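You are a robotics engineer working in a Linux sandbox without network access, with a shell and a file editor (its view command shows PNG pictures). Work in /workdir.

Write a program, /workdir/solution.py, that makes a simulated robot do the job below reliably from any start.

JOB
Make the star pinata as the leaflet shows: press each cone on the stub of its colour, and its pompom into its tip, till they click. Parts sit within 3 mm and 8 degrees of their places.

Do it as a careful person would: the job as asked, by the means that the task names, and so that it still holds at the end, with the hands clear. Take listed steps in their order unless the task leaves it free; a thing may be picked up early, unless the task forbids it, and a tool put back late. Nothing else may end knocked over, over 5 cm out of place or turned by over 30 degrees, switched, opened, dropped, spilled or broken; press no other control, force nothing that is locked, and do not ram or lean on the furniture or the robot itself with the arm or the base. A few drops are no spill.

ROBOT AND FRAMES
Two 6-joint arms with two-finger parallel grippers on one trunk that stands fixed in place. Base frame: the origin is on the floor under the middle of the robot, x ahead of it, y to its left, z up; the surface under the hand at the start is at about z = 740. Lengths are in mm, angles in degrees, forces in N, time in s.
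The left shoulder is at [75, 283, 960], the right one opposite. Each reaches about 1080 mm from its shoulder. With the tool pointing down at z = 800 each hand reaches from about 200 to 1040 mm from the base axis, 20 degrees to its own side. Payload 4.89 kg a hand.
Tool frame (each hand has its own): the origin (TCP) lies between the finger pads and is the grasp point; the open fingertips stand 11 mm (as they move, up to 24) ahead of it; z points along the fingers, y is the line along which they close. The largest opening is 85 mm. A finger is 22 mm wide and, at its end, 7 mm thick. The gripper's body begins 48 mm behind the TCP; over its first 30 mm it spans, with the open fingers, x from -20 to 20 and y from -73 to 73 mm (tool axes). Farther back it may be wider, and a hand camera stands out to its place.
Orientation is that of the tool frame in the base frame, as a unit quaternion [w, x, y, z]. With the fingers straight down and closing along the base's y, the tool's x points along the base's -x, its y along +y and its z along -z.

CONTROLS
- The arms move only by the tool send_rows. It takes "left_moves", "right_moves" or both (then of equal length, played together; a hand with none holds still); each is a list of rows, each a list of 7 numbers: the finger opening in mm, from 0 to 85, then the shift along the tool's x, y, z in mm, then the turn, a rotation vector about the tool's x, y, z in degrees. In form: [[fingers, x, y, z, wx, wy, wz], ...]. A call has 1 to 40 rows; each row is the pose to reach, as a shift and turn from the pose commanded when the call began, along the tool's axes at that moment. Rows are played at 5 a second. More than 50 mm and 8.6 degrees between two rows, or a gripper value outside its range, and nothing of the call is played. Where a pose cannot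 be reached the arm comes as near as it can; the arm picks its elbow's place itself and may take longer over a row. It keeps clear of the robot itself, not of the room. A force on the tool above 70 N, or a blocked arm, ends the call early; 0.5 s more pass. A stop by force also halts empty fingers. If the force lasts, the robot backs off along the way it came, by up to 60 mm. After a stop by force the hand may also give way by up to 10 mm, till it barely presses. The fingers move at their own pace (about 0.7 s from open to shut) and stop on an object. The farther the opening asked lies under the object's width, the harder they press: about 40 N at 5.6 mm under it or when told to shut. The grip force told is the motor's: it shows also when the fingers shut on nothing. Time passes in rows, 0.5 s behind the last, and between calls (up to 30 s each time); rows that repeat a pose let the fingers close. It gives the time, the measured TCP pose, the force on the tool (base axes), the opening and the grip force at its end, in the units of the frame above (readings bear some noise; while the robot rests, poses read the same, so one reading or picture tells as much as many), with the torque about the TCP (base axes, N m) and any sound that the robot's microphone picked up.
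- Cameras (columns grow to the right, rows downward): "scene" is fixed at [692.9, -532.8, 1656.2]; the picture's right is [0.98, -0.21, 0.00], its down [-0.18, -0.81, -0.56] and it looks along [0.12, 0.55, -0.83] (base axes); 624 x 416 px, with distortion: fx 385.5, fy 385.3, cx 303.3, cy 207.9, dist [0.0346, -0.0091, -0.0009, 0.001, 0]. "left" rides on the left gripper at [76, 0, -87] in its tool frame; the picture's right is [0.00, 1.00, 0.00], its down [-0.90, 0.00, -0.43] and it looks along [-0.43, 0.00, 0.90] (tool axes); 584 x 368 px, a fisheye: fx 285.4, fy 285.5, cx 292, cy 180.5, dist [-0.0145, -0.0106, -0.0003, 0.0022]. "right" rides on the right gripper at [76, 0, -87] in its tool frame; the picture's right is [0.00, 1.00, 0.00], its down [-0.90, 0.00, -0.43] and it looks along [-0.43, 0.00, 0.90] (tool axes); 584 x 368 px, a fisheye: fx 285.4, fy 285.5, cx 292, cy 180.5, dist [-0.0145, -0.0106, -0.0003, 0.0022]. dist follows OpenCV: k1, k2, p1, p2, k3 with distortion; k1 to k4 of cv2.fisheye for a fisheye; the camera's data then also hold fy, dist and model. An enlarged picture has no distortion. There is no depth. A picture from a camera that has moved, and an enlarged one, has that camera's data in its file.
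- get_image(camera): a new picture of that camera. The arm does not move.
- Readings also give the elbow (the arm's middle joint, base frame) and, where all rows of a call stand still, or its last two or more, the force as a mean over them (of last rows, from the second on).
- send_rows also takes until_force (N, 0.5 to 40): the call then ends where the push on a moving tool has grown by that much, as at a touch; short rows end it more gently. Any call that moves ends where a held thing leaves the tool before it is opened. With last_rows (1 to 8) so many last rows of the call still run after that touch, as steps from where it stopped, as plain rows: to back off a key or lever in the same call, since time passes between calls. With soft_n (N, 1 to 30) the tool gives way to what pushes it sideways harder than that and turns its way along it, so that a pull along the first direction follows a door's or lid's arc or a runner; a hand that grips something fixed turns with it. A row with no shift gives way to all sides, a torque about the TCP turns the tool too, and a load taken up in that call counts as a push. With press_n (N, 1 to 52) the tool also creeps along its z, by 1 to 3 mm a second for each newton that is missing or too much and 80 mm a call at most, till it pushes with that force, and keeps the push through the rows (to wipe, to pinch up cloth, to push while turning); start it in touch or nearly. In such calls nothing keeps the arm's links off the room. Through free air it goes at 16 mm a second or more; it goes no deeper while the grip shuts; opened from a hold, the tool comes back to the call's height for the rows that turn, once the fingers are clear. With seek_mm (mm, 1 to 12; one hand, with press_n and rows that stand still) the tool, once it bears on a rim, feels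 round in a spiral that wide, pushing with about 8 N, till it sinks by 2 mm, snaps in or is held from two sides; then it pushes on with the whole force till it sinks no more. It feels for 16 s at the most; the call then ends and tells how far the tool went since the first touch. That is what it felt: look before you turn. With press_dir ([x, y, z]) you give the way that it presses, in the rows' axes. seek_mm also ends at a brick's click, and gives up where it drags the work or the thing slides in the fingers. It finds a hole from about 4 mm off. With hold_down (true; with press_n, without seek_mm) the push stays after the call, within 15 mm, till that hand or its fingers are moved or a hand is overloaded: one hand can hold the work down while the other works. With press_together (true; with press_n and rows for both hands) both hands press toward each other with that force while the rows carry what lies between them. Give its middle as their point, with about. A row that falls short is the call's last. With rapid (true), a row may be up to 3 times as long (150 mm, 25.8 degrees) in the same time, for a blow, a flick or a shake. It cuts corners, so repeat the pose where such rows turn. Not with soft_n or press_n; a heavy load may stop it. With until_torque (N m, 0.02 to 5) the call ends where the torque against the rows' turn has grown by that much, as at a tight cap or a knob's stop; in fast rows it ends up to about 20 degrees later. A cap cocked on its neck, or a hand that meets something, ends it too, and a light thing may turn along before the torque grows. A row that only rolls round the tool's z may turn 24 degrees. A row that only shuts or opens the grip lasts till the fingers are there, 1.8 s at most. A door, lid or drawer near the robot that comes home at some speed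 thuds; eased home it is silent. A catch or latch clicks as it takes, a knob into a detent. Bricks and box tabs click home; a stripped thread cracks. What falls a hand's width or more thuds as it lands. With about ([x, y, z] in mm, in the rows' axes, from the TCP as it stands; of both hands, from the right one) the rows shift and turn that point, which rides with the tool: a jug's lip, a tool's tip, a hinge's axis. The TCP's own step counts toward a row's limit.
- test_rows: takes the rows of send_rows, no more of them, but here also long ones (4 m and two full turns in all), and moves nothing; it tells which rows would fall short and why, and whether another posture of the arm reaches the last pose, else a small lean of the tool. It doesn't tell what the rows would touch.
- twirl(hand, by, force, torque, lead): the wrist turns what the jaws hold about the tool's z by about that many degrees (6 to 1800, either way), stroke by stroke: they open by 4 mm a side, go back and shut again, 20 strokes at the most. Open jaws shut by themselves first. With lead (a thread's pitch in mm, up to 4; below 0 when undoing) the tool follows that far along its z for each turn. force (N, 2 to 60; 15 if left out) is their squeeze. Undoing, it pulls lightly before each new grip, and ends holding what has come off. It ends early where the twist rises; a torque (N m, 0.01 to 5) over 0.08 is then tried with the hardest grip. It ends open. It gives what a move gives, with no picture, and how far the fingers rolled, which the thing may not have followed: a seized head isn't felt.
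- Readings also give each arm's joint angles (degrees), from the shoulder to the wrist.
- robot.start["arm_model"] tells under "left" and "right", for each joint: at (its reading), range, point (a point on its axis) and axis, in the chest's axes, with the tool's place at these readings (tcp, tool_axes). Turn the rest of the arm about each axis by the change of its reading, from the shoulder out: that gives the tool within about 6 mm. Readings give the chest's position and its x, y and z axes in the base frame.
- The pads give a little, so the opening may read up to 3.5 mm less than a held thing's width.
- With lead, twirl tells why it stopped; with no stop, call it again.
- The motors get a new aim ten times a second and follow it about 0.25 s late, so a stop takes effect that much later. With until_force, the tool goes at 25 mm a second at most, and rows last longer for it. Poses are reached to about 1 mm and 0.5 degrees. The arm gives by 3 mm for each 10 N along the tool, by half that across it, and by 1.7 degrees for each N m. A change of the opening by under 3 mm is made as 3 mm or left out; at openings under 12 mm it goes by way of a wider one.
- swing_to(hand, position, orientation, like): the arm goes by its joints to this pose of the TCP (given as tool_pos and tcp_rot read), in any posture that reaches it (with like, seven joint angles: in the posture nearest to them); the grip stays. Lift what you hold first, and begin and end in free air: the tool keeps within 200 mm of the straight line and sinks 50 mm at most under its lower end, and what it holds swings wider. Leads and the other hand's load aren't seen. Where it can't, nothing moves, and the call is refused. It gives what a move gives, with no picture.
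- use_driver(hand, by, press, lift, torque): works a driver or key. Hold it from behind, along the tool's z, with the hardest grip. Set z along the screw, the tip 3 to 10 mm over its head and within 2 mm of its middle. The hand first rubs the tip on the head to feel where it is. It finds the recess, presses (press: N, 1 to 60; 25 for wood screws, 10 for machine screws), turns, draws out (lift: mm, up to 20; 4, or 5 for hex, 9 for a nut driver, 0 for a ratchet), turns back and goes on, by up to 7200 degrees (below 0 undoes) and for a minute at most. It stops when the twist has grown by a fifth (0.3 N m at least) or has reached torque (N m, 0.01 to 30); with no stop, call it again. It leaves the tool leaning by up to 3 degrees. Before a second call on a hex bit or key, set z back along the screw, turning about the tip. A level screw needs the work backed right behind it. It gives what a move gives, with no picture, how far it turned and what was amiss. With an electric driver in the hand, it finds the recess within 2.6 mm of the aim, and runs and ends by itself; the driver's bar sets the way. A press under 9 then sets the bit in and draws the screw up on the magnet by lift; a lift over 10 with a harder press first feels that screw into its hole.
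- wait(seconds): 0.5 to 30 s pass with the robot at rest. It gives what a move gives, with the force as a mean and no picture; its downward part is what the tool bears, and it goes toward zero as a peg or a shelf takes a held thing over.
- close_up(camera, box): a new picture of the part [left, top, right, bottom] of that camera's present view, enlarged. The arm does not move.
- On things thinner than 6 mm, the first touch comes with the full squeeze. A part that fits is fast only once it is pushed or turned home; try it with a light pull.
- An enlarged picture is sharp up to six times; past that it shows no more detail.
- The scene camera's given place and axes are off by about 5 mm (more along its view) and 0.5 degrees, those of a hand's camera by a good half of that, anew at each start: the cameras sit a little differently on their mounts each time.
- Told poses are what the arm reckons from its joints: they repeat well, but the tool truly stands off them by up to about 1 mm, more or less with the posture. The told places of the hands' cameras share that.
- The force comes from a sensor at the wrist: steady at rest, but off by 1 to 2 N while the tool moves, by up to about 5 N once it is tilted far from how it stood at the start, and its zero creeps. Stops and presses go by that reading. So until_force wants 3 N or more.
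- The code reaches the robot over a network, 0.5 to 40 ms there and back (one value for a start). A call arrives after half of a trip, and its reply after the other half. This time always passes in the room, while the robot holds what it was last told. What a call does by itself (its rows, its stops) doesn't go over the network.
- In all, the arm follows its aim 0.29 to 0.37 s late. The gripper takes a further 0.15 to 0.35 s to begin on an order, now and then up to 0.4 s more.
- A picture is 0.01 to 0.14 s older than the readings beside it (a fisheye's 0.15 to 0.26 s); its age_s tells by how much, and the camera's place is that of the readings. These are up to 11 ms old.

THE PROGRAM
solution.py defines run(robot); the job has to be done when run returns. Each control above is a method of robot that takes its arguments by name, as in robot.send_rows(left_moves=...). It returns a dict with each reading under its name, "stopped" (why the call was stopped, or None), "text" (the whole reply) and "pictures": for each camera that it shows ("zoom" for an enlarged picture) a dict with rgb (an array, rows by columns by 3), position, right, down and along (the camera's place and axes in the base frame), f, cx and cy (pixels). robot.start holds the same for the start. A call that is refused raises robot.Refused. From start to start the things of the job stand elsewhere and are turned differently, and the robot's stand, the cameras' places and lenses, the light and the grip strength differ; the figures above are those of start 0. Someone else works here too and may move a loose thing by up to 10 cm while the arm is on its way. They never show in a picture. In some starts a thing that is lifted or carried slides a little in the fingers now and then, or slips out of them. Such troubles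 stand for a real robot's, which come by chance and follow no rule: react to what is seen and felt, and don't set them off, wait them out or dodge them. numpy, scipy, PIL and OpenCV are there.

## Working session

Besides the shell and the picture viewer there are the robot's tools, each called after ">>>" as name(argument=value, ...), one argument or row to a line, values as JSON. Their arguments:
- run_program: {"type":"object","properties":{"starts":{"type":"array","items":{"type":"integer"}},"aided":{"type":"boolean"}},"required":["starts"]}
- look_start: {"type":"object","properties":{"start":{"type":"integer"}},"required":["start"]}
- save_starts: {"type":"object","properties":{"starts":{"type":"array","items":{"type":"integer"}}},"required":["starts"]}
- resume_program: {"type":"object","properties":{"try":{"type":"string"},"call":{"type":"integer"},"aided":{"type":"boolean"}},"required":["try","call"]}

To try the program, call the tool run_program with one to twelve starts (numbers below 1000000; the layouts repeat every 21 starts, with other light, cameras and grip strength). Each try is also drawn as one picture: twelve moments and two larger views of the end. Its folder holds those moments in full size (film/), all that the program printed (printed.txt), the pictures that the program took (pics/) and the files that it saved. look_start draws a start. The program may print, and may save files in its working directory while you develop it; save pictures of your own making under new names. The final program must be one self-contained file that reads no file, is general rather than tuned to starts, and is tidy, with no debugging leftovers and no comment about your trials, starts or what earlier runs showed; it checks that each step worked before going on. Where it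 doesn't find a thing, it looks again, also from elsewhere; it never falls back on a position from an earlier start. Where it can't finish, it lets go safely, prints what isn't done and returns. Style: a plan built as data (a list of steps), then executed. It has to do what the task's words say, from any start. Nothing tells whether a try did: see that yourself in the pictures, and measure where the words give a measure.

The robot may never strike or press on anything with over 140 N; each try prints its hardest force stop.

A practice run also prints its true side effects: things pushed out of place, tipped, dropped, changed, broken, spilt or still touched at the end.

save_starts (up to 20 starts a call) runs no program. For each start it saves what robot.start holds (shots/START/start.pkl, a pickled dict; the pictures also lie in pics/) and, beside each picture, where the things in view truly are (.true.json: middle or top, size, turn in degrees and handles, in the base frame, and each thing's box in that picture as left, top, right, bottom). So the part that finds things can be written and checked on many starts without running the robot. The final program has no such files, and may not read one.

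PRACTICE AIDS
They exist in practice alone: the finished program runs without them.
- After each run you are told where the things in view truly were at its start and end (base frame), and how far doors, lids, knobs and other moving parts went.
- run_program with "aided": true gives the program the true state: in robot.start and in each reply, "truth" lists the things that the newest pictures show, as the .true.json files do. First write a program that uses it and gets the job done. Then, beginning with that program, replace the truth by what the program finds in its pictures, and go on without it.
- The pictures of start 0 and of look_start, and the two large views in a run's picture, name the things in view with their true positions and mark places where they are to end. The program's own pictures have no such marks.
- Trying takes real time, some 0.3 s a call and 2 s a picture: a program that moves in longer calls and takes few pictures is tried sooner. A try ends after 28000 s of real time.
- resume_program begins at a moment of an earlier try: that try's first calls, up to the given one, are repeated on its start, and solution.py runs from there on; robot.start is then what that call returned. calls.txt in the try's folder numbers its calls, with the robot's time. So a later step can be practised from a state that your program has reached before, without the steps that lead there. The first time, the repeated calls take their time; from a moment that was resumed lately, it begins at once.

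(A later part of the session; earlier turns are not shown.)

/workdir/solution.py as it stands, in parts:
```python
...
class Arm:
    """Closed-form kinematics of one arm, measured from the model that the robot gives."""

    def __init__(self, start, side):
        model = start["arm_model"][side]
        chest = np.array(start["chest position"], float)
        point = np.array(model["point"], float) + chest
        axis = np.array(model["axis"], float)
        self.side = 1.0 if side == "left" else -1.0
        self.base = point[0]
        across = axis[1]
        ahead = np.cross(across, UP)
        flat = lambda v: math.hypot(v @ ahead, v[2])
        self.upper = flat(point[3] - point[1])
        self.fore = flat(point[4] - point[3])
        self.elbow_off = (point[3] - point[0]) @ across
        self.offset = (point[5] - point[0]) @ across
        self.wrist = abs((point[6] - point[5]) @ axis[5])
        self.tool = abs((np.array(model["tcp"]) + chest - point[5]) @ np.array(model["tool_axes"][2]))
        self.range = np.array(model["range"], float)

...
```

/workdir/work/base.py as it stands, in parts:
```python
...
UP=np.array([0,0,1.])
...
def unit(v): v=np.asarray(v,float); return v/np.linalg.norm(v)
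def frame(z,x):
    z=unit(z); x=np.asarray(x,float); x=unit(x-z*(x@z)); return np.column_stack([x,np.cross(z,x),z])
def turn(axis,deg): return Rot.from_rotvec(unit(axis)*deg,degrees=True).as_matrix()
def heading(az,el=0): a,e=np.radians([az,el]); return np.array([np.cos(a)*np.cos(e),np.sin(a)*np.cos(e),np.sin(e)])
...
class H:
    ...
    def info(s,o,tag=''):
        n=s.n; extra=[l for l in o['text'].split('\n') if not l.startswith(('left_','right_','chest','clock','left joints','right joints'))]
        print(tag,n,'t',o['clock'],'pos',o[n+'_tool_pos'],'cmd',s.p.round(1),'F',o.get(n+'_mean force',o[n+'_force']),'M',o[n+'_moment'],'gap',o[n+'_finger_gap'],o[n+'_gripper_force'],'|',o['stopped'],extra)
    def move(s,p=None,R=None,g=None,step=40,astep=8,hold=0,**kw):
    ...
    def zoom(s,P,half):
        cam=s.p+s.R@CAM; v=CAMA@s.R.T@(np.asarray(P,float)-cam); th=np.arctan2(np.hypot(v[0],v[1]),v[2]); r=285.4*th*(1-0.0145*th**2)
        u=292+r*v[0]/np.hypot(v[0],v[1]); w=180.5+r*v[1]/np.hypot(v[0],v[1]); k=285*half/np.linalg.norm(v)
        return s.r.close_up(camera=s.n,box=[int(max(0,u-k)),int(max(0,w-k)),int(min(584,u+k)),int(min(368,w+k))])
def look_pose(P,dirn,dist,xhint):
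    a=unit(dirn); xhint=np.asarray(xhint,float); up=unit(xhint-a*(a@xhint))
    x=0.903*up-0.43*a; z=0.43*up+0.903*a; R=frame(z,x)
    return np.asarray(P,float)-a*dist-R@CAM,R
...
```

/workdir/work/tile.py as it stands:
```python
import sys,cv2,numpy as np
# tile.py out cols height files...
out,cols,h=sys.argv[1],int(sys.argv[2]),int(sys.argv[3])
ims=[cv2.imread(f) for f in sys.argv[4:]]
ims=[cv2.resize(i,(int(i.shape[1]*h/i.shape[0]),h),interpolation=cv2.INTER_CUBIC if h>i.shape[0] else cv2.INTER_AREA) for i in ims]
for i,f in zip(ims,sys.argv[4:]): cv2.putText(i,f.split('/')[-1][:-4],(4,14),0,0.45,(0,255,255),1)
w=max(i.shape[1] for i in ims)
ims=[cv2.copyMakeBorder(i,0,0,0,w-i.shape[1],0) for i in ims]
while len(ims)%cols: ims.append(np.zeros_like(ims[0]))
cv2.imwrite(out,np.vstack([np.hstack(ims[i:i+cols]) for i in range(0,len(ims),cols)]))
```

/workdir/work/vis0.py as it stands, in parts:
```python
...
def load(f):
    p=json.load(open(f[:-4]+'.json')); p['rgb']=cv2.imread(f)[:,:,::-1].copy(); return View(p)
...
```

>>> resume_program(
  try="007_start4",
  call=49,
)

```text
start 4: the program ran to its end; ended at 101 s after 29 calls; force stops 0; side effects: none; picture: runs/009_start4/film.png
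truly, at the start (base frame, mm): papered pinata pot middle [769.0, 32.0, 812.0], turned -35.0 degrees; yellow cone middle [650.0, 283.0, 756.0], turned -32.0 degrees; red cone middle [924.0, 501.0, 756.0], turned -142.0 degrees; blue cone middle [772.0, 365.0, 765.0], turned -157.0 degrees; orange cone middle [876.0, 338.0, 765.0], turned 174.0 degrees; green cone middle [642.0, 364.0, 758.0], turned -158.0 degrees; pink cone middle [811.0, 254.0, 765.0], turned 16.0 degrees; purple cone middle [889.0, 412.0, 765.0], turned -116.0 degrees; yellow pompom middle [735.0, -260.0, 768.0], turned -90.0 degrees; red pompom middle [675.0, -232.0, 750.0], turned 123.0 degrees; blue pompom middle [865.0, -195.0, 768.0], turned -90.0 degrees; orange pompom middle [735.0, -195.0, 768.0], turned -90.0 degrees; green pompom middle [892.0, -375.0, 750.0], turned 153.0 degrees; pink pompom middle [702.0, -385.0, 749.0], turned -153.0 degrees; purple pompom middle [807.0, -373.0, 750.0], turned 154.0 degrees; cone board middle [800.0, 350.0, 744.0], turned -90.0 degrees
truly, at the end (base frame, mm): papered pinata pot middle [769.0, 23.0, 812.0], turned -35.0 degrees; yellow cone middle [650.0, 283.0, 756.0], turned -32.0 degrees; red cone middle [924.0, 501.0, 756.0], turned -142.0 degrees; blue cone middle [772.0, 365.0, 765.0], turned -156.0 degrees; orange cone middle [777.0, 117.0, 874.0], turned 177.0 degrees; green cone middle [642.0, 364.0, 758.0], turned -158.0 degrees; pink cone middle [811.0, 254.0, 765.0], turned 16.0 degrees; purple cone middle [889.0, 412.0, 765.0], turned -116.0 degrees; yellow pompom middle [735.0, -260.0, 768.0], turned -90.0 degrees; red pompom middle [675.0, -232.0, 750.0], turned 123.0 degrees; blue pompom middle [865.0, -195.0, 768.0], turned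 -90.0 degrees; orange pompom middle [735.0, -195.0, 768.0], turned -90.0 degrees; green pompom middle [892.0, -375.0, 750.0], turned 153.0 degrees; pink pompom middle [702.0, -385.0, 749.0], turned -153.0 degrees; purple pompom middle [807.0, -373.0, 750.0], turned 154.0 degrees; cone board middle [800.0, 350.0, 744.0], turned -90.0 degrees
, -2.52, 0.26] M [0.03, 0.0, 0.03] gap 36.5 35.5 | None []
      s -3.0 push 7.0
-8 left t 92.1 pos [782.1, 177.3, 903.1] cmd [781.6 174.1 900.2] F [1.71, 7.85, 5.67] M [0.21, 0.15, 0.15] gap 0.0 29.3 | None []
       right t 92.1 pos [769.1, 22.8, 912.2] cmd [769.   24.  912.5] F [-1.23, -4.48, 0.17] M [-0.02, -0.03, 0.03] gap 36.5 35.2 | None []
      s -3.9 push 9.8
-10 left t 93.3 pos [782.1, 176.3, 903.2] cmd [781.5 172.3 899.3] F [2.45, 9.98, 6.27] M [0.22, 0.19, 0.13] gap 0.0 28.9 | None []
       right t 93.3 pos [769.2, 22.1, 912.4] cmd [769.   24.  912.5] F [-1.92, -6.31, 0.38] M [-0.09, -0.05, 0.04] gap 36.5 35.5 | None []
      s -4.7 push 11.8
-12 left t 94.6 pos [781.8, 175.6, 903.1] cmd [781.3 170.5 898.5] F [3.13, 12.84, 7.39] M [0.21, 0.22, 0.11] gap 0.0 28.9 | None []
       right t 94.6 pos [769.1, 21.3, 912.4] cmd [769.   24.  912.5] F [-2.38, -7.96, 0.52] M [-0.14, -0.06, 0.07] gap 36.5 35.3 | None []
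      s -5.4 push 15.0
-14 left t 95.8 pos [781.7, 173.9, 902.4] cmd [781.2 168.7 897.6] F [3.02, 14.25, 8.67] M [0.2, 0.12, 0.17] gap 0.0 29.2 | None ['heard: snap']
       right t 95.8 pos [769.2, 20.5, 912.1] cmd [769.   24.  912.5] F [-2.83, -10.44, 0.75] M [-0.21, 0.01, 0.06] gap 36.5 35.4 | None ['heard: snap']
      s -7.3 push 16.2
-16 left t 97.1 pos [781.7, 173.0, 903.1] cmd [781.  166.9 896.8] F [2.31, 16.58, 10.37] M [0.15, 0.13, 0.14] gap 0.0 28.9 | None []
       right t 97.1 pos [769.2, 20.0, 912.1] cmd [769.   24.  912.5] F [-2.88, -11.44, 0.65] M [-0.24, -0.07, 0.06] gap 36.5 35.4 | None []
      s -7.8 push 19.8
clock: 97.1
left_tool_pos: [781.7, 173.0, 903.1]
left_tcp_rot: [0.239, 0.908, -0.027, 0.344]
left_force: [2.0, 16.8, 10.6]
left_mean force: [2.31, 16.58, 10.37]
left_moment: [0.15, 0.13, 0.14]
left_finger_gap: 0.0
left_gripper_force: 28.9
left_joint angles: [0.3, 37.4, 0.0, 104.1, 184.9, 63.3, -172.3]
left_elbow: [318.0, 410.9, 1297.8]
right_tool_pos: [769.2, 20.0, 912.1]
right_tcp_rot: [-0.005, -0.706, 0.708, -0.004]
right_force: [-2.9, -11.7, 0.3]
right_mean force: [-2.88, -11.44, 0.65]
right_moment: [-0.24, -0.07, 0.06]
right_finger_gap: 36.5
right_gripper_force: 35.4
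right_joint angles: [22.7, 52.8, 0.0, 46.3, 98.8, 90.6, -67.1]
right_elbow: [370.0, -283.2, 1216.8]
left joints allow a turn about the tool's z of: [0.0, -340.0]
chest position: [-0.5, 0.1, 960.1]
chest axes: [[1.0, 0.0, 0.0003], [0.0, 1.0, -0.0001], [-0.0003, 0.0001, 1.0]] ['stopped', 'text', 'clock', 'chest position', 'chest axes', 'pictures']
```

```bash
cd /workdir
cat work/base.py work/kin.py > solution.py; cat >> solution.py <<'E'
def run(robot):
    st=robot.start
    L=H(robot,'left'); Rr=H(robot,'right')
    L.move([560,330,1050],frame([0,-1,-1],[0,0,1]),g=85)
    R0=frame([0,0,-1],heading(150))
    Rr.move([769.2,23.4,960],R0,g=50); o=Rr.move([769.2,23.4,912.5],step=15,until_force=8)
    o=Rr.move(g=0); Rr.info(o,'hold')
    o=Rr.move([720,0,912.5],turn(UP,120)@R0,step=10,astep=6); Rr.info(o,'turned')
    Rr.move(g=50,hold=2); Rr.move(Rr.p+[0,0,80])
    c=np.array([720.,0,829.3]); s=heading(205.2,25.2)
    b=np.array([735,-195,775.5]); th=np.radians(40)
    back=UP*np.cos(th)+heading(200)*np.sin(th); R=frame(-back,UP)
    p=b+back*14
    Rr.move(p+back*100+[0,0,50],R,g=42); Rr.move(p+back*40); o=Rr.move(p,step=10,until_force=8); Rr.info(o)
    o=Rr.move(g=0); Rr.info(o,'grip'); Rr.zoom(b,30)
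    o=Rr.move(p+[0,0,25],step=5); Rr.info(o); o=Rr.move(p+[0,0,170]); Rr.zoom(Rr.p+Rr.R[:,2]*14,30)
    n=unit(UP-s*s[2]); back=s*np.cos(th)+n*np.sin(th); R=frame(-back,s)
    at=lambda d: c+s*(58.1+91.8+11+d)+back*14
    Rr.move(at(60)+[0,0,30],R); o=Rr.move(at(22),step=15,hold=2); Rr.info(o); Rr.zoom(c+s*162,35)
    p,Rv=look_pose(c+s*165,[0.42,-0.9,-0.2],220,[0,0,1.]); L.move(p+[0,40,100],Rv); o=L.move(p,Rv,hold=1); L.info(o); L.zoom(c+s*168,38)
E
```

```text
(no output)
```

>>> resume_program(
  try="009_start4",
  call=78,
)

```text
start 4: the program ran to its end; ended at 141 s after 21 calls; force stops 0; side effects: pinata pompom orange is still touched; picture: runs/010_start4/film.png
truly, at the start (base frame, mm): papered pinata pot middle [769.0, 32.0, 812.0], turned -35.0 degrees; yellow cone middle [650.0, 283.0, 756.0], turned -32.0 degrees; red cone middle [924.0, 501.0, 756.0], turned -142.0 degrees; blue cone middle [772.0, 365.0, 765.0], turned -157.0 degrees; orange cone middle [876.0, 338.0, 765.0], turned 174.0 degrees; green cone middle [642.0, 364.0, 758.0], turned -158.0 degrees; pink cone middle [811.0, 254.0, 765.0], turned 16.0 degrees; purple cone middle [889.0, 412.0, 765.0], turned -116.0 degrees; yellow pompom middle [735.0, -260.0, 768.0], turned -90.0 degrees; red pompom middle [675.0, -232.0, 750.0], turned 123.0 degrees; blue pompom middle [865.0, -195.0, 768.0], turned -90.0 degrees; orange pompom middle [735.0, -195.0, 768.0], turned -90.0 degrees; green pompom middle [892.0, -375.0, 750.0], turned 153.0 degrees; pink pompom middle [702.0, -385.0, 749.0], turned -153.0 degrees; purple pompom middle [807.0, -373.0, 750.0], turned 154.0 degrees; cone board middle [800.0, 350.0, 744.0], turned -90.0 degrees
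truly, at the end (base frame, mm): papered pinata pot middle [719.0, 1.0, 812.0], turned 84.0 degrees; yellow cone middle [650.0, 283.0, 756.0], turned -32.0 degrees; red cone middle [924.0, 501.0, 756.0], turned -142.0 degrees; blue cone middle [772.0, 365.0, 765.0], turned -156.0 degrees; orange cone middle [633.0, -38.0, 874.0], turned -64.0 degrees; green cone middle [642.0, 364.0, 758.0], turned -158.0 degrees; pink cone middle [811.0, 254.0, 765.0], turned 16.0 degrees; purple cone middle [889.0, 412.0, 765.0], turned -116.0 degrees; yellow pompom middle [736.0, -260.0, 768.0], turned -90.0 degrees; red pompom middle [675.0, -232.0, 750.0], turned 123.0 degrees; blue pompom middle [865.0, -196.0, 768.0], turned -90.0 degrees; orange pompom middle [572.0, -67.0, 901.0], turned 133.0 degrees; green pompom middle [892.0, -375.0, 750.0], turned 153.0 degrees; pink pompom middle [702.0, -385.0, 749.0], turned -153.0 degrees; purple pompom middle [807.0, -373.0, 750.0], turned 154.0 degrees; pompom board middle [800.0, -260.0, 751.0], turned -90.0 degrees
hold right t 110.9 pos [769.1, 23.3, 914.0] cmd [769.2  23.4 912.5] F [-1.37, -1.32, 0.48] M [0.01, -0.01, 0.02] gap 36.0 35.7 | None []
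turned right t 115.7 pos [719.8, 0.3, 913.7] cmd [720.    0.  912.5] F [-1.3, 0.0, 0.9] M [0.11, 0.18, -0.05] gap 36.0 35.8 | None []
 right t 127.0 pos [723.8, -197.1, 789.3] cmd [ 723.8 -197.1  789.3] F [-0.7, 1.5, 2.3] M [-0.24, 0.06, -0.21] gap 42.5 0.3 | stopped in row 8 (right hand): the force on the tool changed by as much as was asked; the commanded pose now lies on the row's line, as far along as the tool got ["stopped in row 8 (right hand): the force on the tool changed by as much as was asked; the commanded pose now lies on the row's line, as far along as the tool got"]
grip right t 128.2 pos [724.3, -197.6, 790.0] cmd [ 723.8 -197.1  789.3] F [-1.12, 1.08, 2.66] M [-0.27, 0.02, -0.22] gap 25.2 35.8 | None []
 right t 129.9 pos [726.9, -198.3, 811.0] cmd [ 726.5 -198.1  811.2] F [-1.1, 1.8, 1.2] M [-0.21, 0.02, -0.24] gap 25.2 35.5 | None []
 right t 138.0 pos [565.3, -73.3, 920.5] cmd [564.9 -73.  919.9] F [-0.02, 1.1, 1.31] M [-0.13, 0.02, -0.1] gap 24.7 35.8 | None []
 left t 141.3 pos [570.1, 92.1, 977.4] cmd [570.1  92.1 977.4] F [3.2, -3.3, -1.7] M [-0.21, -0.06, -0.17] gap 85.2 0.1 | None ['left hand out of reach, approached as far as the arm can: row 1 (row 1: joint 4 at its end (1 is at the shoulder); short by 32.0 mm and 3.0 degrees)']
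```

```bash
cd /workdir; F=($(ls runs/010_start4/pics/*zoom.png)); echo ${F[@]}; python3 work/tile.py work/t.png 4 420 ${F[@]: -4}; tail -3 runs/010_start4/calls.txt
```

```text
runs/010_start4/pics/113_zoom.png runs/010_start4/pics/117_zoom.png runs/010_start4/pics/121_zoom.png runs/010_start4/pics/124_zoom.png
97 140.5 s send_rows
98 141.3 s send_rows
99 141.3 s close_up
```

View /workdir/work/t.png

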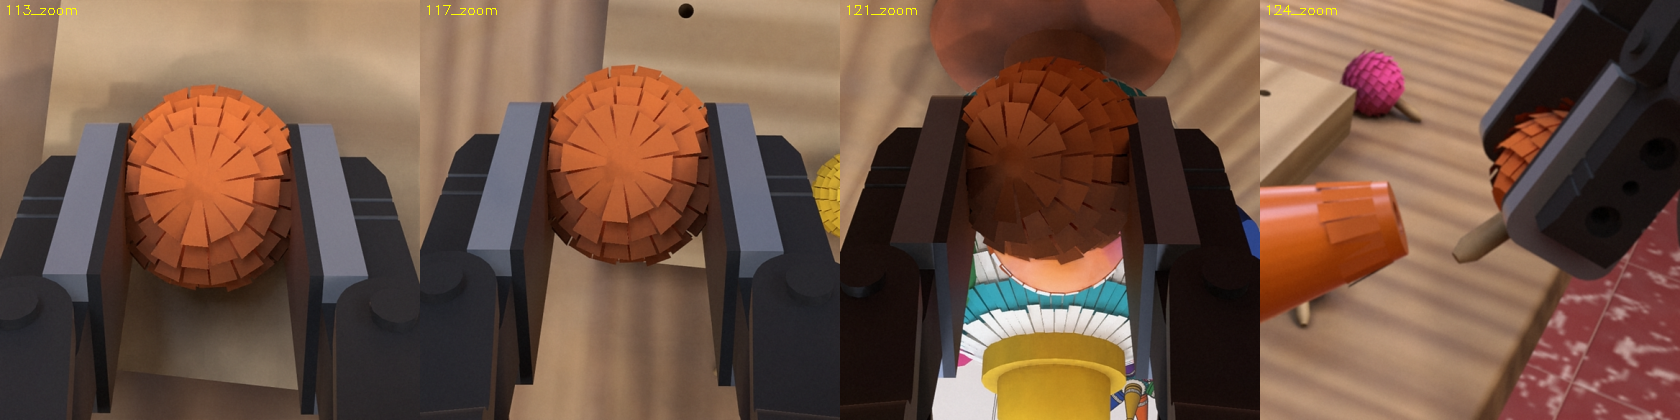

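```bash
cd /workdir
mkdir -p src; cat > src/10_head.py <<'E'
"""Builds the star pinata.

The pot is turned so that one stub after the other faces the working hand. That hand
sets the part on loosely, guided by both hand cameras; then the other hand holds the pot
and the part is pressed till it clicks.  Lengths are in mm, angles in degrees.
"""
import itertools
import math
from collections import namedtuple

import cv2
import numpy as np
from scipy.optimize import least_squares
from scipy.spatial.transform import Rotation

# The leaflet's steps, in its order.
PLAN = [
    ("survey",),
    ("calibrate",),
    ("station", "cone"),
    ("fit", "cone", "orange"),
    ("fit", "cone", "blue"),
    ("fit", "cone", "green"),
    ("fit", "cone", "red"),
    ("fit", "cone", "purple"),
    ("fit", "cone", "pink"),
    ("fit", "cone", "yellow"),
    ("station", "pompom"),
    ("fit", "pompom", "orange"),
    ("fit", "pompom", "blue"),
    ("fit", "pompom", "red"),
    ("fit", "pompom", "purple"),
    ("fit", "pompom", "pink"),
    ("fit", "pompom", "green"),
    ("fit", "pompom", "yellow"),
    ("inspect",),
]

# Hue, its tolerance and the least saturation of each colour.
COLOURS = {
    "orange": (21, 11, 0.64),
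    "blue": (224, 17, 0.38),
    "red": (-1, 11, 0.54),
    "purple": (271, 21, 0.32),
    "pink": (-29, 16, 0.42),
    "green": (135, 28, 0.30),
    "yellow": (48, 12, 0.56),
}
RING = ["orange", "blue", "red", "purple", "pink", "green"]  # clockwise from above
TOP = "yellow"

# The kit. Profiles are (place along the axis, radius); a stub's count from the pot's middle.
TABLE = 740.0
POT_HEIGHT, POT_RADIUS, STUB_RISE = 89.3, 55.0, 25.2
FLANGE = [(50.6, 23.4), (58.1, 23.4)]
PLUG = [(58.1, 18.0), (68.6, 18.0), (75.1, 14.1)]
CONE = [(0.0, 22.0), (15.0, 21.8), (91.8, 7.0)]
BALL, BALL_FLAT, PEG_END, PEG_RADIUS = 13.4, 11.0, 27.5, 2.25
BOARDS = {"cone": (220.0, 9.0), "pompom": (190.0, 22.0)}  # side and thickness
SEAT = {"cone": FLANGE[1][0], "pompom": FLANGE[1][0] + CONE[-1][0] + BALL_FLAT}
OVERLAP = {"cone": PLUG[-1][0] - PLUG[0][0], "pompom": PEG_END - BALL_FLAT}

UP = np.array([0.0, 0.0, 1.0])


class Trouble(Exception):
    """A step did not go as planned."""


# ------------------------------------------------------------------ geometry

class Pose(namedtuple("Pose", "p R")):
    """A place and three axes (the columns of R)."""

    @property
    def z(self):
        return self.R[:, 2]

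    def apply(self, points):
        return np.asarray(points, float) @ self.R.T + self.p

    def times(self, other):
        return Pose(self.apply(other.p), self.R @ other.R)

    def inverse(self):
        return Pose(-self.p @ self.R, self.R.T)

    def shifted(self, by):
        return Pose(self.p + by, self.R)

    def backed(self, by):
        return self.shifted(-by * self.z)


def norm(v):
    return float(np.linalg.norm(v))


def unit(v):
    return np.asarray(v, float) / max(norm(v), 1e-9)


def cross(a, b):
    return np.array([a[1] * b[2] - a[2] * b[1], a[2] * b[0] - a[0] * b[2], a[0] * b[1] - a[1] * b[0]])


def wrap(degrees):
    return (degrees + 180.0) % 360.0 - 180.0


def heading(azimuth, rise=0.0):
    a, e = math.radians(azimuth), math.radians(rise)
    return np.array([math.cos(a) * math.cos(e), math.sin(a) * math.cos(e), math.sin(e)])


def azimuth_of(v):
    return math.degrees(math.atan2(v[1], v[0]))


def angle(a, b):
    return math.degrees(math.atan2(norm(cross(a, b)), float(np.dot(a, b))))


def spin(vector):
    """Rotation matrix of a rotation vector in degrees."""
    return cv2.Rodrigues(np.radians(np.asarray(vector, float)))[0]


def spin_of(R):
    return Rotation.from_matrix(R).as_rotvec(degrees=True)


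def swing(a, b):
    """Rotation vector of the least turn that takes direction a to b."""
    return unit(cross(a, b)) * angle(a, b)


def frame(z, x=None):
    """Axes with the given z, and x as near to the given one as can be."""
    z = unit(z)
    if x is None or norm(cross(z, x)) < 1e-4:
        x = np.eye(3)[np.argmin(np.abs(z))]
    x = unit(x - z * np.dot(x, z))
    return np.column_stack([x, cross(z, x), z])


def revolve(profile, count=40):
    turn = np.linspace(0, 2 * np.pi, count, endpoint=False)
    return np.vstack([np.c_[r * np.cos(turn), r * np.sin(turn), np.full(count, s)] for s, r in profile])


def cone_radius(s):
    return float(np.interp(s, *zip(*CONE)))


def pot_pose(x, y, yaw, z=TABLE + POT_HEIGHT):
    """The pot stands upright; its x axis points to the first stub of the ring."""
    return Pose(np.array([x, y, z], float), spin([0, 0, yaw]))


def stub_pose(colour, out=0.0):
    """A frame on a stub's axis, in the pot's frame; z points outward."""
    axis = UP if colour == TOP else heading(-60 * RING.index(colour), STUB_RISE)
    return Pose(axis * out, frame(axis, UP))


BALL_PROFILE = [(BALL * math.sin(t), BALL * math.cos(t)) for t in np.linspace(-0.96, 1.5, 14)]
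PEG_PROFILE = [(-PEG_END, 1.0), (3.0 - PEG_END, PEG_RADIUS), (-BALL_FLAT, PEG_RADIUS)]
OUTLINE = {"cone": revolve(CONE), "pompom": revolve(BALL_PROFILE, 28), "peg": revolve(PEG_PROFILE, 20)}


def pot_pieces(fitted):
    """Convex coloured pieces (points, colour) of the pot with the parts that it bears."""
    pieces = []
    for colour in COLOURS:
        pieces.append((stub_pose(colour).apply(revolve(FLANGE)), colour))
        if ("cone", colour) not in fitted:
            pieces.append((stub_pose(colour).apply(revolve(PLUG)), colour))
    for kind, colour in fitted:
        pieces.append((stub_pose(colour, SEAT[kind]).apply(OUTLINE[kind]), colour))
    return pieces
E
cat > src/20_space.py <<'E'


# ------------------------------------------------------------------ free space

class Solids:
    """Obstacles as tapered rods, balls and boxes, standing on the table."""

    def __init__(self, floor=TABLE):
        self.floor = floor
        self.rods, self.balls, self.boxes = [], [], []

    def add_profile(self, pose, profile):
        for (s0, r0), (s1, r1) in zip(profile, profile[1:]):
            self.rods.append(np.r_[pose.p + s0 * pose.z, pose.z, s1 - s0, r0, r1])

    def add_part(self, kind, pose):
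        if kind == "cone":
            self.add_profile(pose, CONE)
        else:
            self.balls.append(np.r_[pose.p, BALL])
            self.add_profile(pose, [(-PEG_END, PEG_RADIUS), (0.0, PEG_RADIUS)])

    def add_pot(self, pose, fitted):
        self.balls.append(np.r_[pose.p, POT_RADIUS])
        self.add_profile(pose, [(-POT_HEIGHT, POT_RADIUS), (8 - POT_HEIGHT, POT_RADIUS), (-50.0, 22.0)])
        for colour in COLOURS:
            stub = pose.times(stub_pose(colour))
            self.add_profile(stub, FLANGE)
            if ("cone", colour) not in fitted:
                self.add_profile(stub, PLUG)
        for kind, colour in fitted:
            self.add_part(kind, pose.times(stub_pose(colour, SEAT[kind])))

    def distance(self, points):
        """Distance of each point from the nearest solid (negative inside)."""
        least = points[:, 2] - self.floor
        square = (points ** 2).sum(1)[:, None]
        if self.rods:
            rod = np.array(self.rods)
            base, axis, length, r0, r1 = rod[:, :3], rod[:, 3:6], rod[:, 6], rod[:, 7], rod[:, 8]
            s = points @ axis.T - (base * axis).sum(1)
            off = np.sqrt(np.maximum(square - 2 * points @ base.T + (base ** 2).sum(1) - s * s, 0))
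            slope = (r1 - r0) / length
            side = (off - r0 - slope * np.clip(s, 0, length)) / np.hypot(1, slope)
            end = np.maximum(-s, s - length)
            gap = np.where((side > 0) & (end > 0), np.hypot(side, end), np.maximum(side, end))
            least = np.minimum(least, gap.min(1))
        if self.balls:
            ball = np.array(self.balls)
            far = np.sqrt(np.maximum(square - 2 * points @ ball[:, :3].T + (ball[:, :3] ** 2).sum(1), 0))
            least = np.minimum(least, (far - ball[:, 3]).min(1))
        for pose, half in self.boxes:
            q = np.abs((points - pose.p) @ pose.R) - half
            least = np.minimum(least, np.linalg.norm(np.maximum(q, 0), axis=1) + np.minimum(q.max(1), 0))
        return least

    def clearance(self, balls):
        """The least gap between the solids and balls given as rows (x, y, z, radius)."""
        return float((self.distance(balls[:, :3]) - balls[:, 3]).min())


def fingertip(gap):
    """How far the fingertips stand ahead of the tool's origin."""
    return float(np.interp(gap, [0, 25, 40, 50, 65, 85], [24.6, 24.5, 23.2, 21.6, 18.3, 11.5]))


def finger_boxes(gap):
    """The fingers' boxes in the tool frame, as (low corner, high corner, point spacing)."""
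    tip, g = fingertip(gap), gap / 2
    one = [((-11, g, tip - 38), (11, g + 7, tip), 3.7),
           ((-9, g + 7, tip - 38), (9, g + 13.5, tip - 6), 8),
           ((-19, g - 1, tip - 58), (19, g + 14, tip - 38), 11),
           ((-14, g + 14, tip - 62), (14, g + 34, tip - 42), 11),
           ((-19, g + 10, -92), (19, 67 + gap / 14, tip - 62), 16)]
    return one + [((lo[0], -hi[1], lo[2]), (hi[0], -lo[1], hi[2]), step) for lo, hi, step in one]


BODY_BOXES = [((-20, -42, -102), (20, 42, -47), 14),
              ((-55, -19, -121), (-30, 19, -82), 14),
              ((64, -21, -116), (99, 21, -81), 14),
              ((36, -10, -126), (70, 10, -104), 20)]
_hand_balls = {}


def hand_balls(gap):
    """The hand's surface in the tool frame; all but the pads keep a few mm more room."""
    gap = round(gap)
    if gap not in _hand_balls:
        rows = [[0, 0, -back, 41] for back in range(140, 240, 20)]
        rows += [[*point, 4] for point in revolve([(-102, 37.5), (-118, 37.5)], 16)]
        for lo, hi, step in finger_boxes(gap) + BODY_BOXES:
            ticks = [np.linspace(a, b, math.ceil((b - a) / step) + 1) for a, b in zip(lo, hi)]
            grid = np.array(list(itertools.product(*ticks)))
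            skin = grid[(np.isclose(grid, lo) | np.isclose(grid, hi)).any(1)]
            rows += [[*point, 0 if step < 10 else step / 4] for point in skin]
        _hand_balls[gap] = np.array(rows, float)
    return _hand_balls[gap]


# The hand in a few large balls, as the other arm has to reckon with it.
HAND_BULK = np.array([[0, y, z, r] for y, z, r in [(0, 0, 26), (-35, 0, 26), (35, 0, 26), (-45, -40, 36), (45, -40, 36),
                                                   (-45, -80, 36), (45, -80, 36), (0, -60, 36), (0, -110, 56),
                                                   (0, -160, 44), (0, -200, 44)]] + [[80, 0, -98, 32]], float)


def placed(balls, pose):
    return np.c_[pose.apply(balls[:, :3]), balls[:, 3]]


def part_balls(kind):
    """A part's shape as balls in its own frame."""
    if kind == "cone":
        return np.c_[revolve([(s, cone_radius(s)) for s in np.linspace(0, CONE[-1][0], 9)], 12), np.zeros(108)]
    return np.array([[0, 0, 0, BALL]] + [[0, 0, -s, PEG_RADIUS] for s in (15, 19, 22, 25)], float)


# ------------------------------------------------------------------ arms

class Arm:
    """Closed-form kinematics of one arm, measured from the model that the robot gives."""

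    LIMITS = np.array([[-120, 120], [-70, 104], [15, 156], [-55, 262], [22, 158], [-168, 168]], float)

    def __init__(self, start, side):
        model = start["arm_model"][side]
        chest = np.array(start["chest position"], float)
        point = np.array(model["point"], float) + chest
        axis = np.array(model["axis"], float)
        self.side = 1.0 if side == "left" else -1.0
        self.base = point[0]
        self.upper = norm(cross(point[3] - point[1], axis[1]))
        self.fore = norm(cross(point[4] - point[3], axis[1]))
        self.elbow_offset = (point[3] - point[0]) @ axis[1]
        self.offset = (point[5] - point[0]) @ axis[1]
        self.wrist = abs((point[6] - point[5]) @ axis[5])
        self.tool = abs((np.array(model["tcp"]) + chest - point[5]) @ np.array(model["tool_axes"][2]))

    def plane(self, p, z):
        """The last wrist joint, the arm plane's azimuth and normal, and the middle wrist axis."""
        last = p - self.tool * z
        d = last - self.base
        azimuth = azimuth_of(d) - math.degrees(math.asin(self.offset / max(math.hypot(d[0], d[1]), 200.0)))
        across = heading(azimuth + 90)
        return last, azimuth, across, unit(cross(z, across))

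    def roll(self, pose):
        link = self.plane(pose.p, pose.z)[3]
        return math.degrees(math.atan2(cross(-link, pose.R[:, 0]) @ pose.z, -link @ pose.R[:, 0]))

    def rolled(self, p, z, roll):
        """The tool pose at p along z with the last joint at the given angle."""
        return Pose(p, frame(z, spin(z * roll) @ -self.plane(p, z)[3]))

    def solve(self, pose):
        """Joint angles and the arm's links as balls, or None if the pose is out of reach."""
        last, azimuth, across, link = self.plane(pose.p, pose.z)
        ahead = heading(azimuth)
        middle = last - self.wrist * link
        x, h = (middle - self.base) @ ahead, middle[2] - self.base[2]
        c = (x * x + h * h - self.upper ** 2 - self.fore ** 2) / (2 * self.upper * self.fore)
        if abs(c) > 1 or norm((last - self.base)[:2]) < 220:
            return None
        bend = math.acos(c)
        lift = math.atan2(x, h) - math.atan2(self.fore * math.sin(bend), self.upper + self.fore * c)
        pitch = (math.degrees(lift + bend + math.atan2(link[2], link @ ahead)) + 76) % 360 - 76
        joints = np.array([azimuth, math.degrees(lift), math.degrees(bend), pitch,
                           angle(pose.z, across), self.roll(pose)])
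        elbow = self.base + self.elbow_offset * across + self.upper * (math.sin(lift) * ahead + math.cos(lift) * UP)
        first = middle + (self.elbow_offset - self.offset) * across
        links = [(elbow, first, 8, 50), (first + 20 * self.side * across, middle, 4, 48),
                 (middle - 20 * link, last, 4, 48), (last - 20 * pose.z, last, 1, 48)]
        return joints, np.vstack([np.c_[np.linspace(a, b, n), np.full(n, r)] for a, b, n, r in links])

    def reaches(self, pose, slack=0.0):
        found = self.solve(pose)
        if found is None:
            return False
        return bool(((found[0] >= self.LIMITS[:, 0] - slack) & (found[0] <= self.LIMITS[:, 1] + slack)).all())

    def path(self, a, b, step=30.0, turn=7.0):
        """Poses from a to b: the tool goes straight and its last joint turns evenly."""
        tilt, roll_a, roll_b = swing(a.z, b.z), self.roll(a), self.roll(b)

        def at(t):
            return self.rolled(a.p + t * (b.p - a.p), spin(tilt * t) @ a.z, roll_a + t * (roll_b - roll_a))

        probe = [at(t) for t in np.linspace(0, 1, 7)]
        fastest = 6 * max(norm(spin_of(u.R.T @ v.R)) for u, v in zip(probe, probe[1:]))
        count = max(1, math.ceil(max(norm(b.p - a.p) / step, fastest / turn)))
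        return at, count


class Hand:
    """One hand: its readings, its moves and its camera."""

    def __init__(self, rig, side):
        self.rig, self.side = rig, side
        self.arm = Arm(rig.robot.start, side)
        self.opening = min(85.0, self.gap)
        self.lens = rig.robot.start["pictures"][side]
        self.mount = self.pose.inverse().times(camera_pose(self.lens))
        self.mount_error = np.zeros(6)
        self.load = None  # the held part: (kind, pose in the tool frame)

    def reading(self, name):
        return self.rig.state[f"{self.side}_{name}"]

    @property
    def pose(self):
        w, x, y, z = self.reading("tcp_rot")
        return Pose(np.array(self.reading("tool_pos"), float), Rotation.from_quat([x, y, z, w]).as_matrix())

    @property
    def gap(self):
        return float(self.reading("finger_gap"))

    def balls(self, pose, gap, load=None):
        """Hand, arm and load as balls with the tool at a pose within reach."""
        rows = [placed(hand_balls(gap), pose), self.arm.solve(pose)[1]]
        if load:
            rows.append(placed(part_balls(load[0]), pose.times(load[1])))
        return np.vstack(rows)

    def bulk(self, pose=None):
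        pose = pose or self.pose
        found = self.arm.solve(pose)
        return np.vstack([placed(HAND_BULK, pose)] + ([found[1]] if found else []))

    def play(self, poses, **options):
        """Sends the poses as rows; tells whether all were played."""
        for first in range(0, len(poses), 40):
            back = self.pose.inverse()
            steps = [back.times(pose) for pose in poses[first:first + 40]]
            rows = [[float(v) for v in (self.opening, *step.p, *spin_of(step.R))] for step in steps]
            if self.rig.call("send_rows", **{self.side + "_moves": rows}, **options)["stopped"]:
                return False
        return True

    def move(self, goal, step=42.0, turn=7.5, settle=1, **options):
        """Goes straight to a pose, easing in and out; tells whether nothing stopped it."""
        start = self.pose
        at, count = self.arm.path(start, goal, step, turn)
        pace = np.ones(count) if count < 3 else np.r_[0.3, 0.7, np.ones(count - 2), 0.7, 0.3]
        poses = [at(t) for t in np.cumsum(pace) / pace.sum()]
        while poses:
            # A call's rows stay well under half a turn from its start.
            turned = [norm(spin_of(self.pose.R.T @ pose.R)) > 150 for pose in poses[:38]] + [True]
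            batch, poses = poses[:turned.index(True)], poses[turned.index(True):]
            if not self.play(batch + batch[-1:] * settle, **options):
                return False
            if norm(self.pose.p - batch[-1].p) > 25:
                raise Trouble(f"the {self.side} arm fell short")
        return True

    def set_gap(self, opening):
        self.opening = float(opening)
        self.play([self.pose] * 2)

    def aim(self, target, direction, distance, x_hint, above=6.0):
        """The tool pose whose camera sees the target from that direction, clear of the fingers."""
        sight = frame(-unit(direction), x_hint)
        ray = self.mount.R @ np.array([0, -math.sin(math.radians(above)), math.cos(math.radians(above))])
        R = sight @ frame(ray, np.array([1.0, 0, 0])).T
        return Pose(target + distance * unit(direction) - R @ self.mount.p, R)

    def look(self, target=None, half=None):
        """An enlarged picture of the ball about the target, or of the whole middle of the view."""
        height, width = self.lens["rgb"].shape[:2]
        if target is None:
            u, v, size = self.lens["cx"], height / 2, height / 2
        else:
            ray = self.pose.times(self.mount).inverse().apply(target)
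            u, v = self.lens["f"] * math.radians(angle(ray, UP)) * unit(ray[:2]) + [self.lens["cx"], self.lens["cy"]]
            size = np.clip(self.lens["f"] * half / norm(ray), 30, height / 2)
        u, v = np.clip(u, size, width - size), np.clip(v, size, height - size)
        box = [int(u - size), int(v - size), int(u + size), int(v + size)]
        picture = self.rig.call("close_up", camera=self.side, box=box)["pictures"]["zoom"]
        view = View(picture, self.side, self.mount_error)
        for hand in self.rig.hands.values():
            view.hide(hand.pose, finger_boxes(hand.gap) + BODY_BOXES[:1 if hand is self else 4], target)
        return view


class Rig:
    """The robot, its latest readings and what its microphone has picked up."""

    def __init__(self, robot):
        self.robot, self.state, self.clicks = robot, dict(robot.start), 0
        self.hands = {side: Hand(self, side) for side in ("left", "right")}

    def call(self, name, **arguments):
        try:
            reply = getattr(self.robot, name)(**arguments)
        except self.robot.Refused as refusal:
            raise Trouble(f"{name} was refused: {refusal}") from refusal
        self.state.update(reply)
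        heard = " ".join(line for line in reply["text"].splitlines() if line.startswith("heard"))
        self.clicks += "snap" in heard or "click" in heard
        return reply

    def other(self, hand):
        return self.hands["right" if hand.side == "left" else "left"]
E
cat > src/30_view.py <<'E'


# ------------------------------------------------------------------ pictures

def camera_pose(picture):
    axes = np.array([picture["right"], picture["down"], picture["along"]], float).T
    return Pose(np.array(picture["position"], float), Rotation.from_matrix(axes).as_matrix())


class View:
    """An enlarged picture with its camera and a colour label for each pixel."""

    def __init__(self, picture, side, mount_error):
        self.side, self.told = side, camera_pose(picture)
        self.f, self.centre = float(picture["f"]), np.array([picture["cx"], picture["cy"]], float)
        self.correct(mount_error)
        self.rgb = np.asarray(picture["rgb"], np.float32) / 255
        self.hidden = np.zeros(self.rgb.shape[:2], np.uint8)
        self.hsv = cv2.cvtColor(cv2.GaussianBlur(self.rgb, (0, 0), 0.9), cv2.COLOR_RGB2HSV)
        hue, saturation, value = cv2.split(self.hsv)
        self.mask = {colour: ((np.abs(wrap(hue - h)) < width) & (saturation > least) & (value > 0.1)).astype(np.uint8)
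                     for colour, (h, width, least) in COLOURS.items()}

    def correct(self, error):
        self.camera = self.told.times(Pose(np.array(error[:3], float), spin(error[3:])))

    def project(self, points):
        v = (points - self.camera.p) @ self.camera.R
        return v[..., :2] / np.maximum(v[..., 2:], 5.0) * self.f + self.centre

    def rays(self, pixels):
        pixels = np.asarray(pixels, float)
        v = np.concatenate([(pixels - self.centre) / self.f, np.ones(pixels.shape[:-1] + (1,))], -1)
        return v @ self.camera.R.T / np.linalg.norm(v, axis=-1, keepdims=True)

    def on_level(self, pixels, z):
        rays = self.rays(pixels)
        return self.camera.p + rays * (z - self.camera.p[2]) / np.minimum(rays[..., 2:], -1e-3)

    def scale(self, point):
        """Pixels to the mm at a point."""
        return self.f / max((point - self.camera.p) @ self.camera.z, 5.0)

    def sample(self, image, pixels, outside=0.0):
        grid = np.asarray(pixels, np.float32)
        flat = grid.reshape(-1, grid.shape[-2], 2)
        blocks = [cv2.remap(image, flat[i:i + 30000], None, cv2.INTER_LINEAR, borderValue=[outside] * 3)
                  for i in range(0, len(flat), 30000)]
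        return np.concatenate(blocks).reshape(grid.shape[:-1] + image.shape[2:])

    def sees(self, points):
        pixels = np.atleast_2d(self.project(points))
        return self.sample(self.hidden, pixels, 1) == 0

    def paint(self, points, canvas=None):
        """The filled outline of a convex body."""
        canvas = np.zeros_like(self.hidden) if canvas is None else canvas
        pixels = np.clip(self.project(points), -20000, 20000).astype(np.float32)
        cv2.fillConvexPoly(canvas, np.round(cv2.convexHull(pixels) * 4).astype(np.int32), 1, shift=2)
        return canvas

    def hide(self, pose, boxes, target):
        """Marks what the boxes of a hand cover, as far as they are nearer than the target."""
        reach = np.inf if target is None else norm(target - self.camera.p) + 6
        for lo, hi, _ in boxes:
            corners = pose.apply(list(itertools.product(*zip(np.subtract(lo, 1), np.add(hi, 1)))))
            ahead = (corners - self.camera.p) @ self.camera.z
            if ahead.min() > 10 and norm(corners.mean(0) - self.camera.p) < reach:
                self.paint(corners, self.hidden)

    def edges(self, pieces, index, reach):
        """Finds the picture's edges across the outline of one convex piece.

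        Gives for each edge two of the piece's points with the share between them, the
        outline's normal, and the edge's pixel. A piece without a colour takes any edge.
        """
        points, colour = pieces[index]
        pixels = self.project(points)
        hull = cv2.convexHull(pixels.astype(np.float32), returnPoints=False)[:, 0]
        if len(hull) < 3 or np.ptp(pixels, axis=0).max() > 4000:
            return None
        follow = np.roll(hull, -1)
        run = pixels[follow] - pixels[hull]
        length = np.maximum(np.linalg.norm(run, axis=1), 1e-6)
        start = np.r_[0, np.cumsum(length)]
        along = np.arange(0, start[-1], np.clip(start[-1] / 150, 2.5, 8.0))
        k = np.searchsorted(start, along, "right") - 1
        share = (along - start[k]) / length[k]
        spot = pixels[hull[k]] + run[k] * share[:, None]
        normal = np.c_[run[k, 1], -run[k, 0]] / length[k, None]
        normal *= np.sign(((spot - pixels.mean(0)) * normal).sum(1))[:, None]

        cover = self.hidden.copy()
        for other, (body, tint) in enumerate(pieces):
            if other != index and tint is not None and (tint == colour or colour is None):
                self.paint(body, cover)
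        free = self.sample(cover, spot + 1.5 * normal, 1) == 0
        reach = max(2.0, round(reach * self.scale(points.mean(0))))
        offset = np.arange(-reach - 4, reach + 4.1, 0.5)
        line = spot[:, None] + normal[:, None] * offset[None, :, None]
        profile = self.sample(self.rgb, line)
        slope = np.linalg.norm(profile[:, 4:] - profile[:, :-4], axis=2) ** 2
        slope = np.pad(slope, ((0, 0), (2, 2)))
        if colour is None:
            score = np.sqrt(slope) / (profile.mean((1, 2))[:, None] + 0.05) / 0.12
            nearness = 1 - 0.5 * (offset / reach) ** 2
        else:
            inside = self.sample(self.mask[colour].astype(np.float32), line, 0.5)
            inside[self.sample(self.hidden, line) > 0] = 0.5
            score = cv2.filter2D(inside, -1, np.r_[np.ones(7), 0, -np.ones(7)][None] / 7)
            nearness = 1 - 0.15 * np.abs(offset) / reach
        best = np.argmax((score * nearness)[:, 8:-8], 1) + 8
        good = free & (score[np.arange(len(best)), best] > 0.75)
        window = best[:, None] + np.arange(-5, 6)
        weight = np.take_along_axis(slope, window, 1)
        weight = np.maximum(weight - 0.3 * weight.max(1, keepdims=True), 0) + 1e-12
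        edge = spot + normal * ((weight * offset[window]).sum(1) / weight.sum(1))[:, None]
        if not good.any():
            return None
        return hull[k][good], follow[k][good], share[good], normal[good], edge[good]


Fit = namedtuple("Fit", "x gaps")


def fit_outlines(views, bodies, place, spread, reaches, start=None):
    """Moves bodies till their outlines lie on the pictures' edges.

    bodies are lists of pieces; place(x) gives their poses (and may correct the cameras).
    x is held near zero with the given spread; the reaches (mm) narrow the search in turn.
    The result's gaps tell, for each body, how far the edges lie from its outline.
    """
    spread = np.asarray(spread, float)
    x = np.zeros(len(spread)) if start is None else np.array(start, float)
    for reach in reaches:
        poses, found = place(x), []
        for b, body in enumerate(bodies):
            pieces = [(poses[b].apply(points), colour) for points, colour in body]
            for view in views:
                rows = []
                for i, (points, _) in enumerate(body):
                    hit = view.edges(pieces, i, reach)
                    if hit:
                        first, second, share, normal, edge = hit
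                        rows.append(np.c_[points[first] + (points[second] - points[first]) * share[:, None],
                                          normal, edge])
                if rows:
                    rows = np.vstack(rows)
                    found.append((b, view, rows, view.scale(poses[b].apply(rows[:, :3].mean(0)))))

        def gaps(x):
            poses = place(x)
            return [((view.project(poses[b].apply(rows[:, :3])) - rows[:, 5:]) * rows[:, 3:5]).sum(1) / scale
                    for b, view, rows, scale in found]

        def residuals(x):
            tolerance = max(0.25, reach / 4)
            gap = np.concatenate(gaps(x) + [np.zeros(0)]) / tolerance
            return np.r_[0.5 * np.sign(gap) * np.sqrt(np.log1p(gap ** 2)), x / spread]

        x = least_squares(residuals, x, x_scale=spread, diff_step=None, max_nfev=8).x
    final = gaps(x)
    return Fit(x, [np.concatenate([g for g, item in zip(final, found) if item[0] == b] + [np.zeros(0)])
                   for b in range(len(bodies))])


def support(gaps, within=0.8):
    """How many edges agree with an outline."""
    return int((np.abs(gaps) < within).sum())


def nudged(pose, x):
    """The pose shifted by x[:3] and leant by x[3:5] about its own x and y."""
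    return Pose(pose.p + x[:3], pose.R @ spin([x[3], x[4], 0]))


def slid(pot, x):
    """The pot shifted on the table by x[:2] and turned by x[2]."""
    return Pose(pot.p + [x[0], x[1], 0], spin([0, 0, x[2]]) @ pot.R)


def coverage(views, points, colour):
    """For each view that shows the body: the share of its outline's inside that has the colour."""
    shares = []
    for view in views:
        shape = view.paint(points) > 0
        seen = shape & (view.hidden == 0)
        whole = cv2.contourArea(cv2.convexHull(np.clip(view.project(points), -2e4, 2e4).astype(np.float32)))
        if seen.sum() > max(20, 0.3 * whole):
            shares.append(float(view.mask[colour][seen].mean()))
    return shares
E
cat > work/dev_collect.py <<'E'

import pickle
def run(robot):
    rig = Rig(robot); L, R = rig.hands["left"], rig.hands["right"]
    T={t['name']:t for t in robot.start['truth']}
    D={'survey':[],'calib':[],'pompom':{},'cone':{}}
    def shot(h,target=None,half=None):
        v=h.look(target,half)
        for t in rig.state.get('truth',[]): T.setdefault(t['name'],t)
        return dict(pic=rig.state['pictures']['zoom'],side=h.side,poses={s:(tuple(k.pose),k.gap) for s,k in rig.hands.items()},target=target)
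    def park(h): h.move(Pose(np.array([480,h.arm.side*400,1100.]),frame(-UP,[-1,0,0])))
    park(R)
    c=np.array(T['papered pinata pot']['centre'],float)+[0,0,30]
    for h in (L,R):
        s=h.arm.side
        for y in (400,130):
            h.move(Pose(np.array([680,s*y,1150.]),frame(heading(0,-84),[-1,0,0])),settle=2); D['survey'].append(shot(h))
        home=azimuth_of(h.arm.base-c)
        for az,el,dist,roll in ((0,58,360,0),(-40*s,50,250,-50*s),(40*s,55,280,60*s),(0,42,230,0)):
            d=heading(home+az,el); pose=h.aim(c,d,dist,spin(d*roll)@UP*-1)
            if not h.arm.reaches(pose): print('no reach',az); continue
            h.move(pose,settle=2); D['calib'].append(shot(h,c,88))
        h.move(h.pose.shifted([0,0,80]))
        for kind,half,dist in ((('cone',85,270),) if h is L else (('pompom',40,210),)):
            for col in (list(COLOURS) if kind=='pompom' else ['orange','red','yellow']):
                if f'{col} {kind}' not in T: continue
                t=np.array(T[f'{col} {kind}']['centre'],float); home=azimuth_of(h.arm.base-t); D[kind][col]=[]
                for az in (50,-50):
                    pose=h.aim(t,heading(home+az,62),dist,heading(home))
                    if not h.arm.reaches(pose) or norm((pose.p-c)[:2])<140: print('no reach',col,az); continue
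                    h.move(pose,settle=2); D[kind][col].append(shot(h,t,half))
        h.move(h.pose.shifted([0,0,60])); park(h)
    D['truth']=T
    pickle.dump(D,open('data.pkl','wb'))
E
cat src/10_head.py src/20_space.py src/30_view.py work/dev_collect.py > solution.py; python3 -c "import solution"
```

```text
(no output)
```

>>> run_program(
  starts=[0],
  aided=true,
)

```text
start 0: the program ran to its end; ended at 113 s after 71 calls; force stops 0; side effects: none; picture: runs/011_start0/film.png
truly, at the start (base frame, mm): papered pinata pot middle [779.0, 22.0, 812.0], turned -39.0 degrees; yellow cone middle [700.0, 303.0, 767.0], turned -158.0 degrees; red cone middle [880.0, 481.0, 795.0], turned -92.0 degrees; blue cone middle [721.0, 384.0, 765.0], turned 13.0 degrees; orange cone middle [809.0, 313.0, 765.0], turned -113.0 degrees; green cone middle [692.0, 510.0, 765.0], turned 97.0 degrees; pink cone middle [787.0, 380.0, 765.0], turned 2.0 degrees; purple cone middle [870.0, 407.0, 765.0], turned -115.0 degrees; yellow pompom middle [735.0, -210.0, 768.0], turned -90.0 degrees; red pompom middle [800.0, -145.0, 768.0], turned -90.0 degrees; blue pompom middle [865.0, -145.0, 768.0], turned -90.0 degrees; orange pompom middle [683.0, -166.0, 749.0], turned 69.0 degrees; green pompom middle [758.0, -338.0, 750.0], turned -19.0 degrees; pink pompom middle [670.0, -310.0, 750.0], turned -125.0 degrees; purple pompom middle [911.0, -279.0, 749.0], turned 60.0 degrees; pompom board middle [800.0, -210.0, 751.0], turned -90.0 degrees
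truly, at the end (base frame, mm): papered pinata pot middle [779.0, 22.0, 812.0], turned -39.0 degrees; yellow cone middle [700.0, 303.0, 767.0], turned -158.0 degrees; red cone middle [880.0, 481.0, 795.0], turned -92.0 degrees; blue cone middle [721.0, 384.0, 765.0], turned 13.0 degrees; orange cone middle [809.0, 313.0, 765.0], turned -113.0 degrees; green cone middle [692.0, 510.0, 765.0], turned 97.0 degrees; pink cone middle [787.0, 380.0, 765.0], turned 2.0 degrees; purple cone middle [870.0, 407.0, 765.0], turned -115.0 degrees; yellow pompom middle [735.0, -210.0, 768.0], turned -90.0 degrees; red pompom middle [800.0, -145.0, 768.0], turned -90.0 degrees; blue pompom middle [865.0, -145.0, 768.0], turned -90.0 degrees; orange pompom middle [683.0, -166.0, 749.0], turned 69.0 degrees; green pompom middle [758.0, -338.0, 750.0], turned -19.0 degrees; pink pompom middle [670.0, -310.0, 750.0], turned -125.0 degrees; purple pompom middle [911.0, -279.0, 749.0], turned 60.0 degrees
no reach red -50
```

```bash
ls /workdir/runs/011*/
```

```text
calls.txt
data.pkl
film
film.png
pics
printed.txt
solution.py
```

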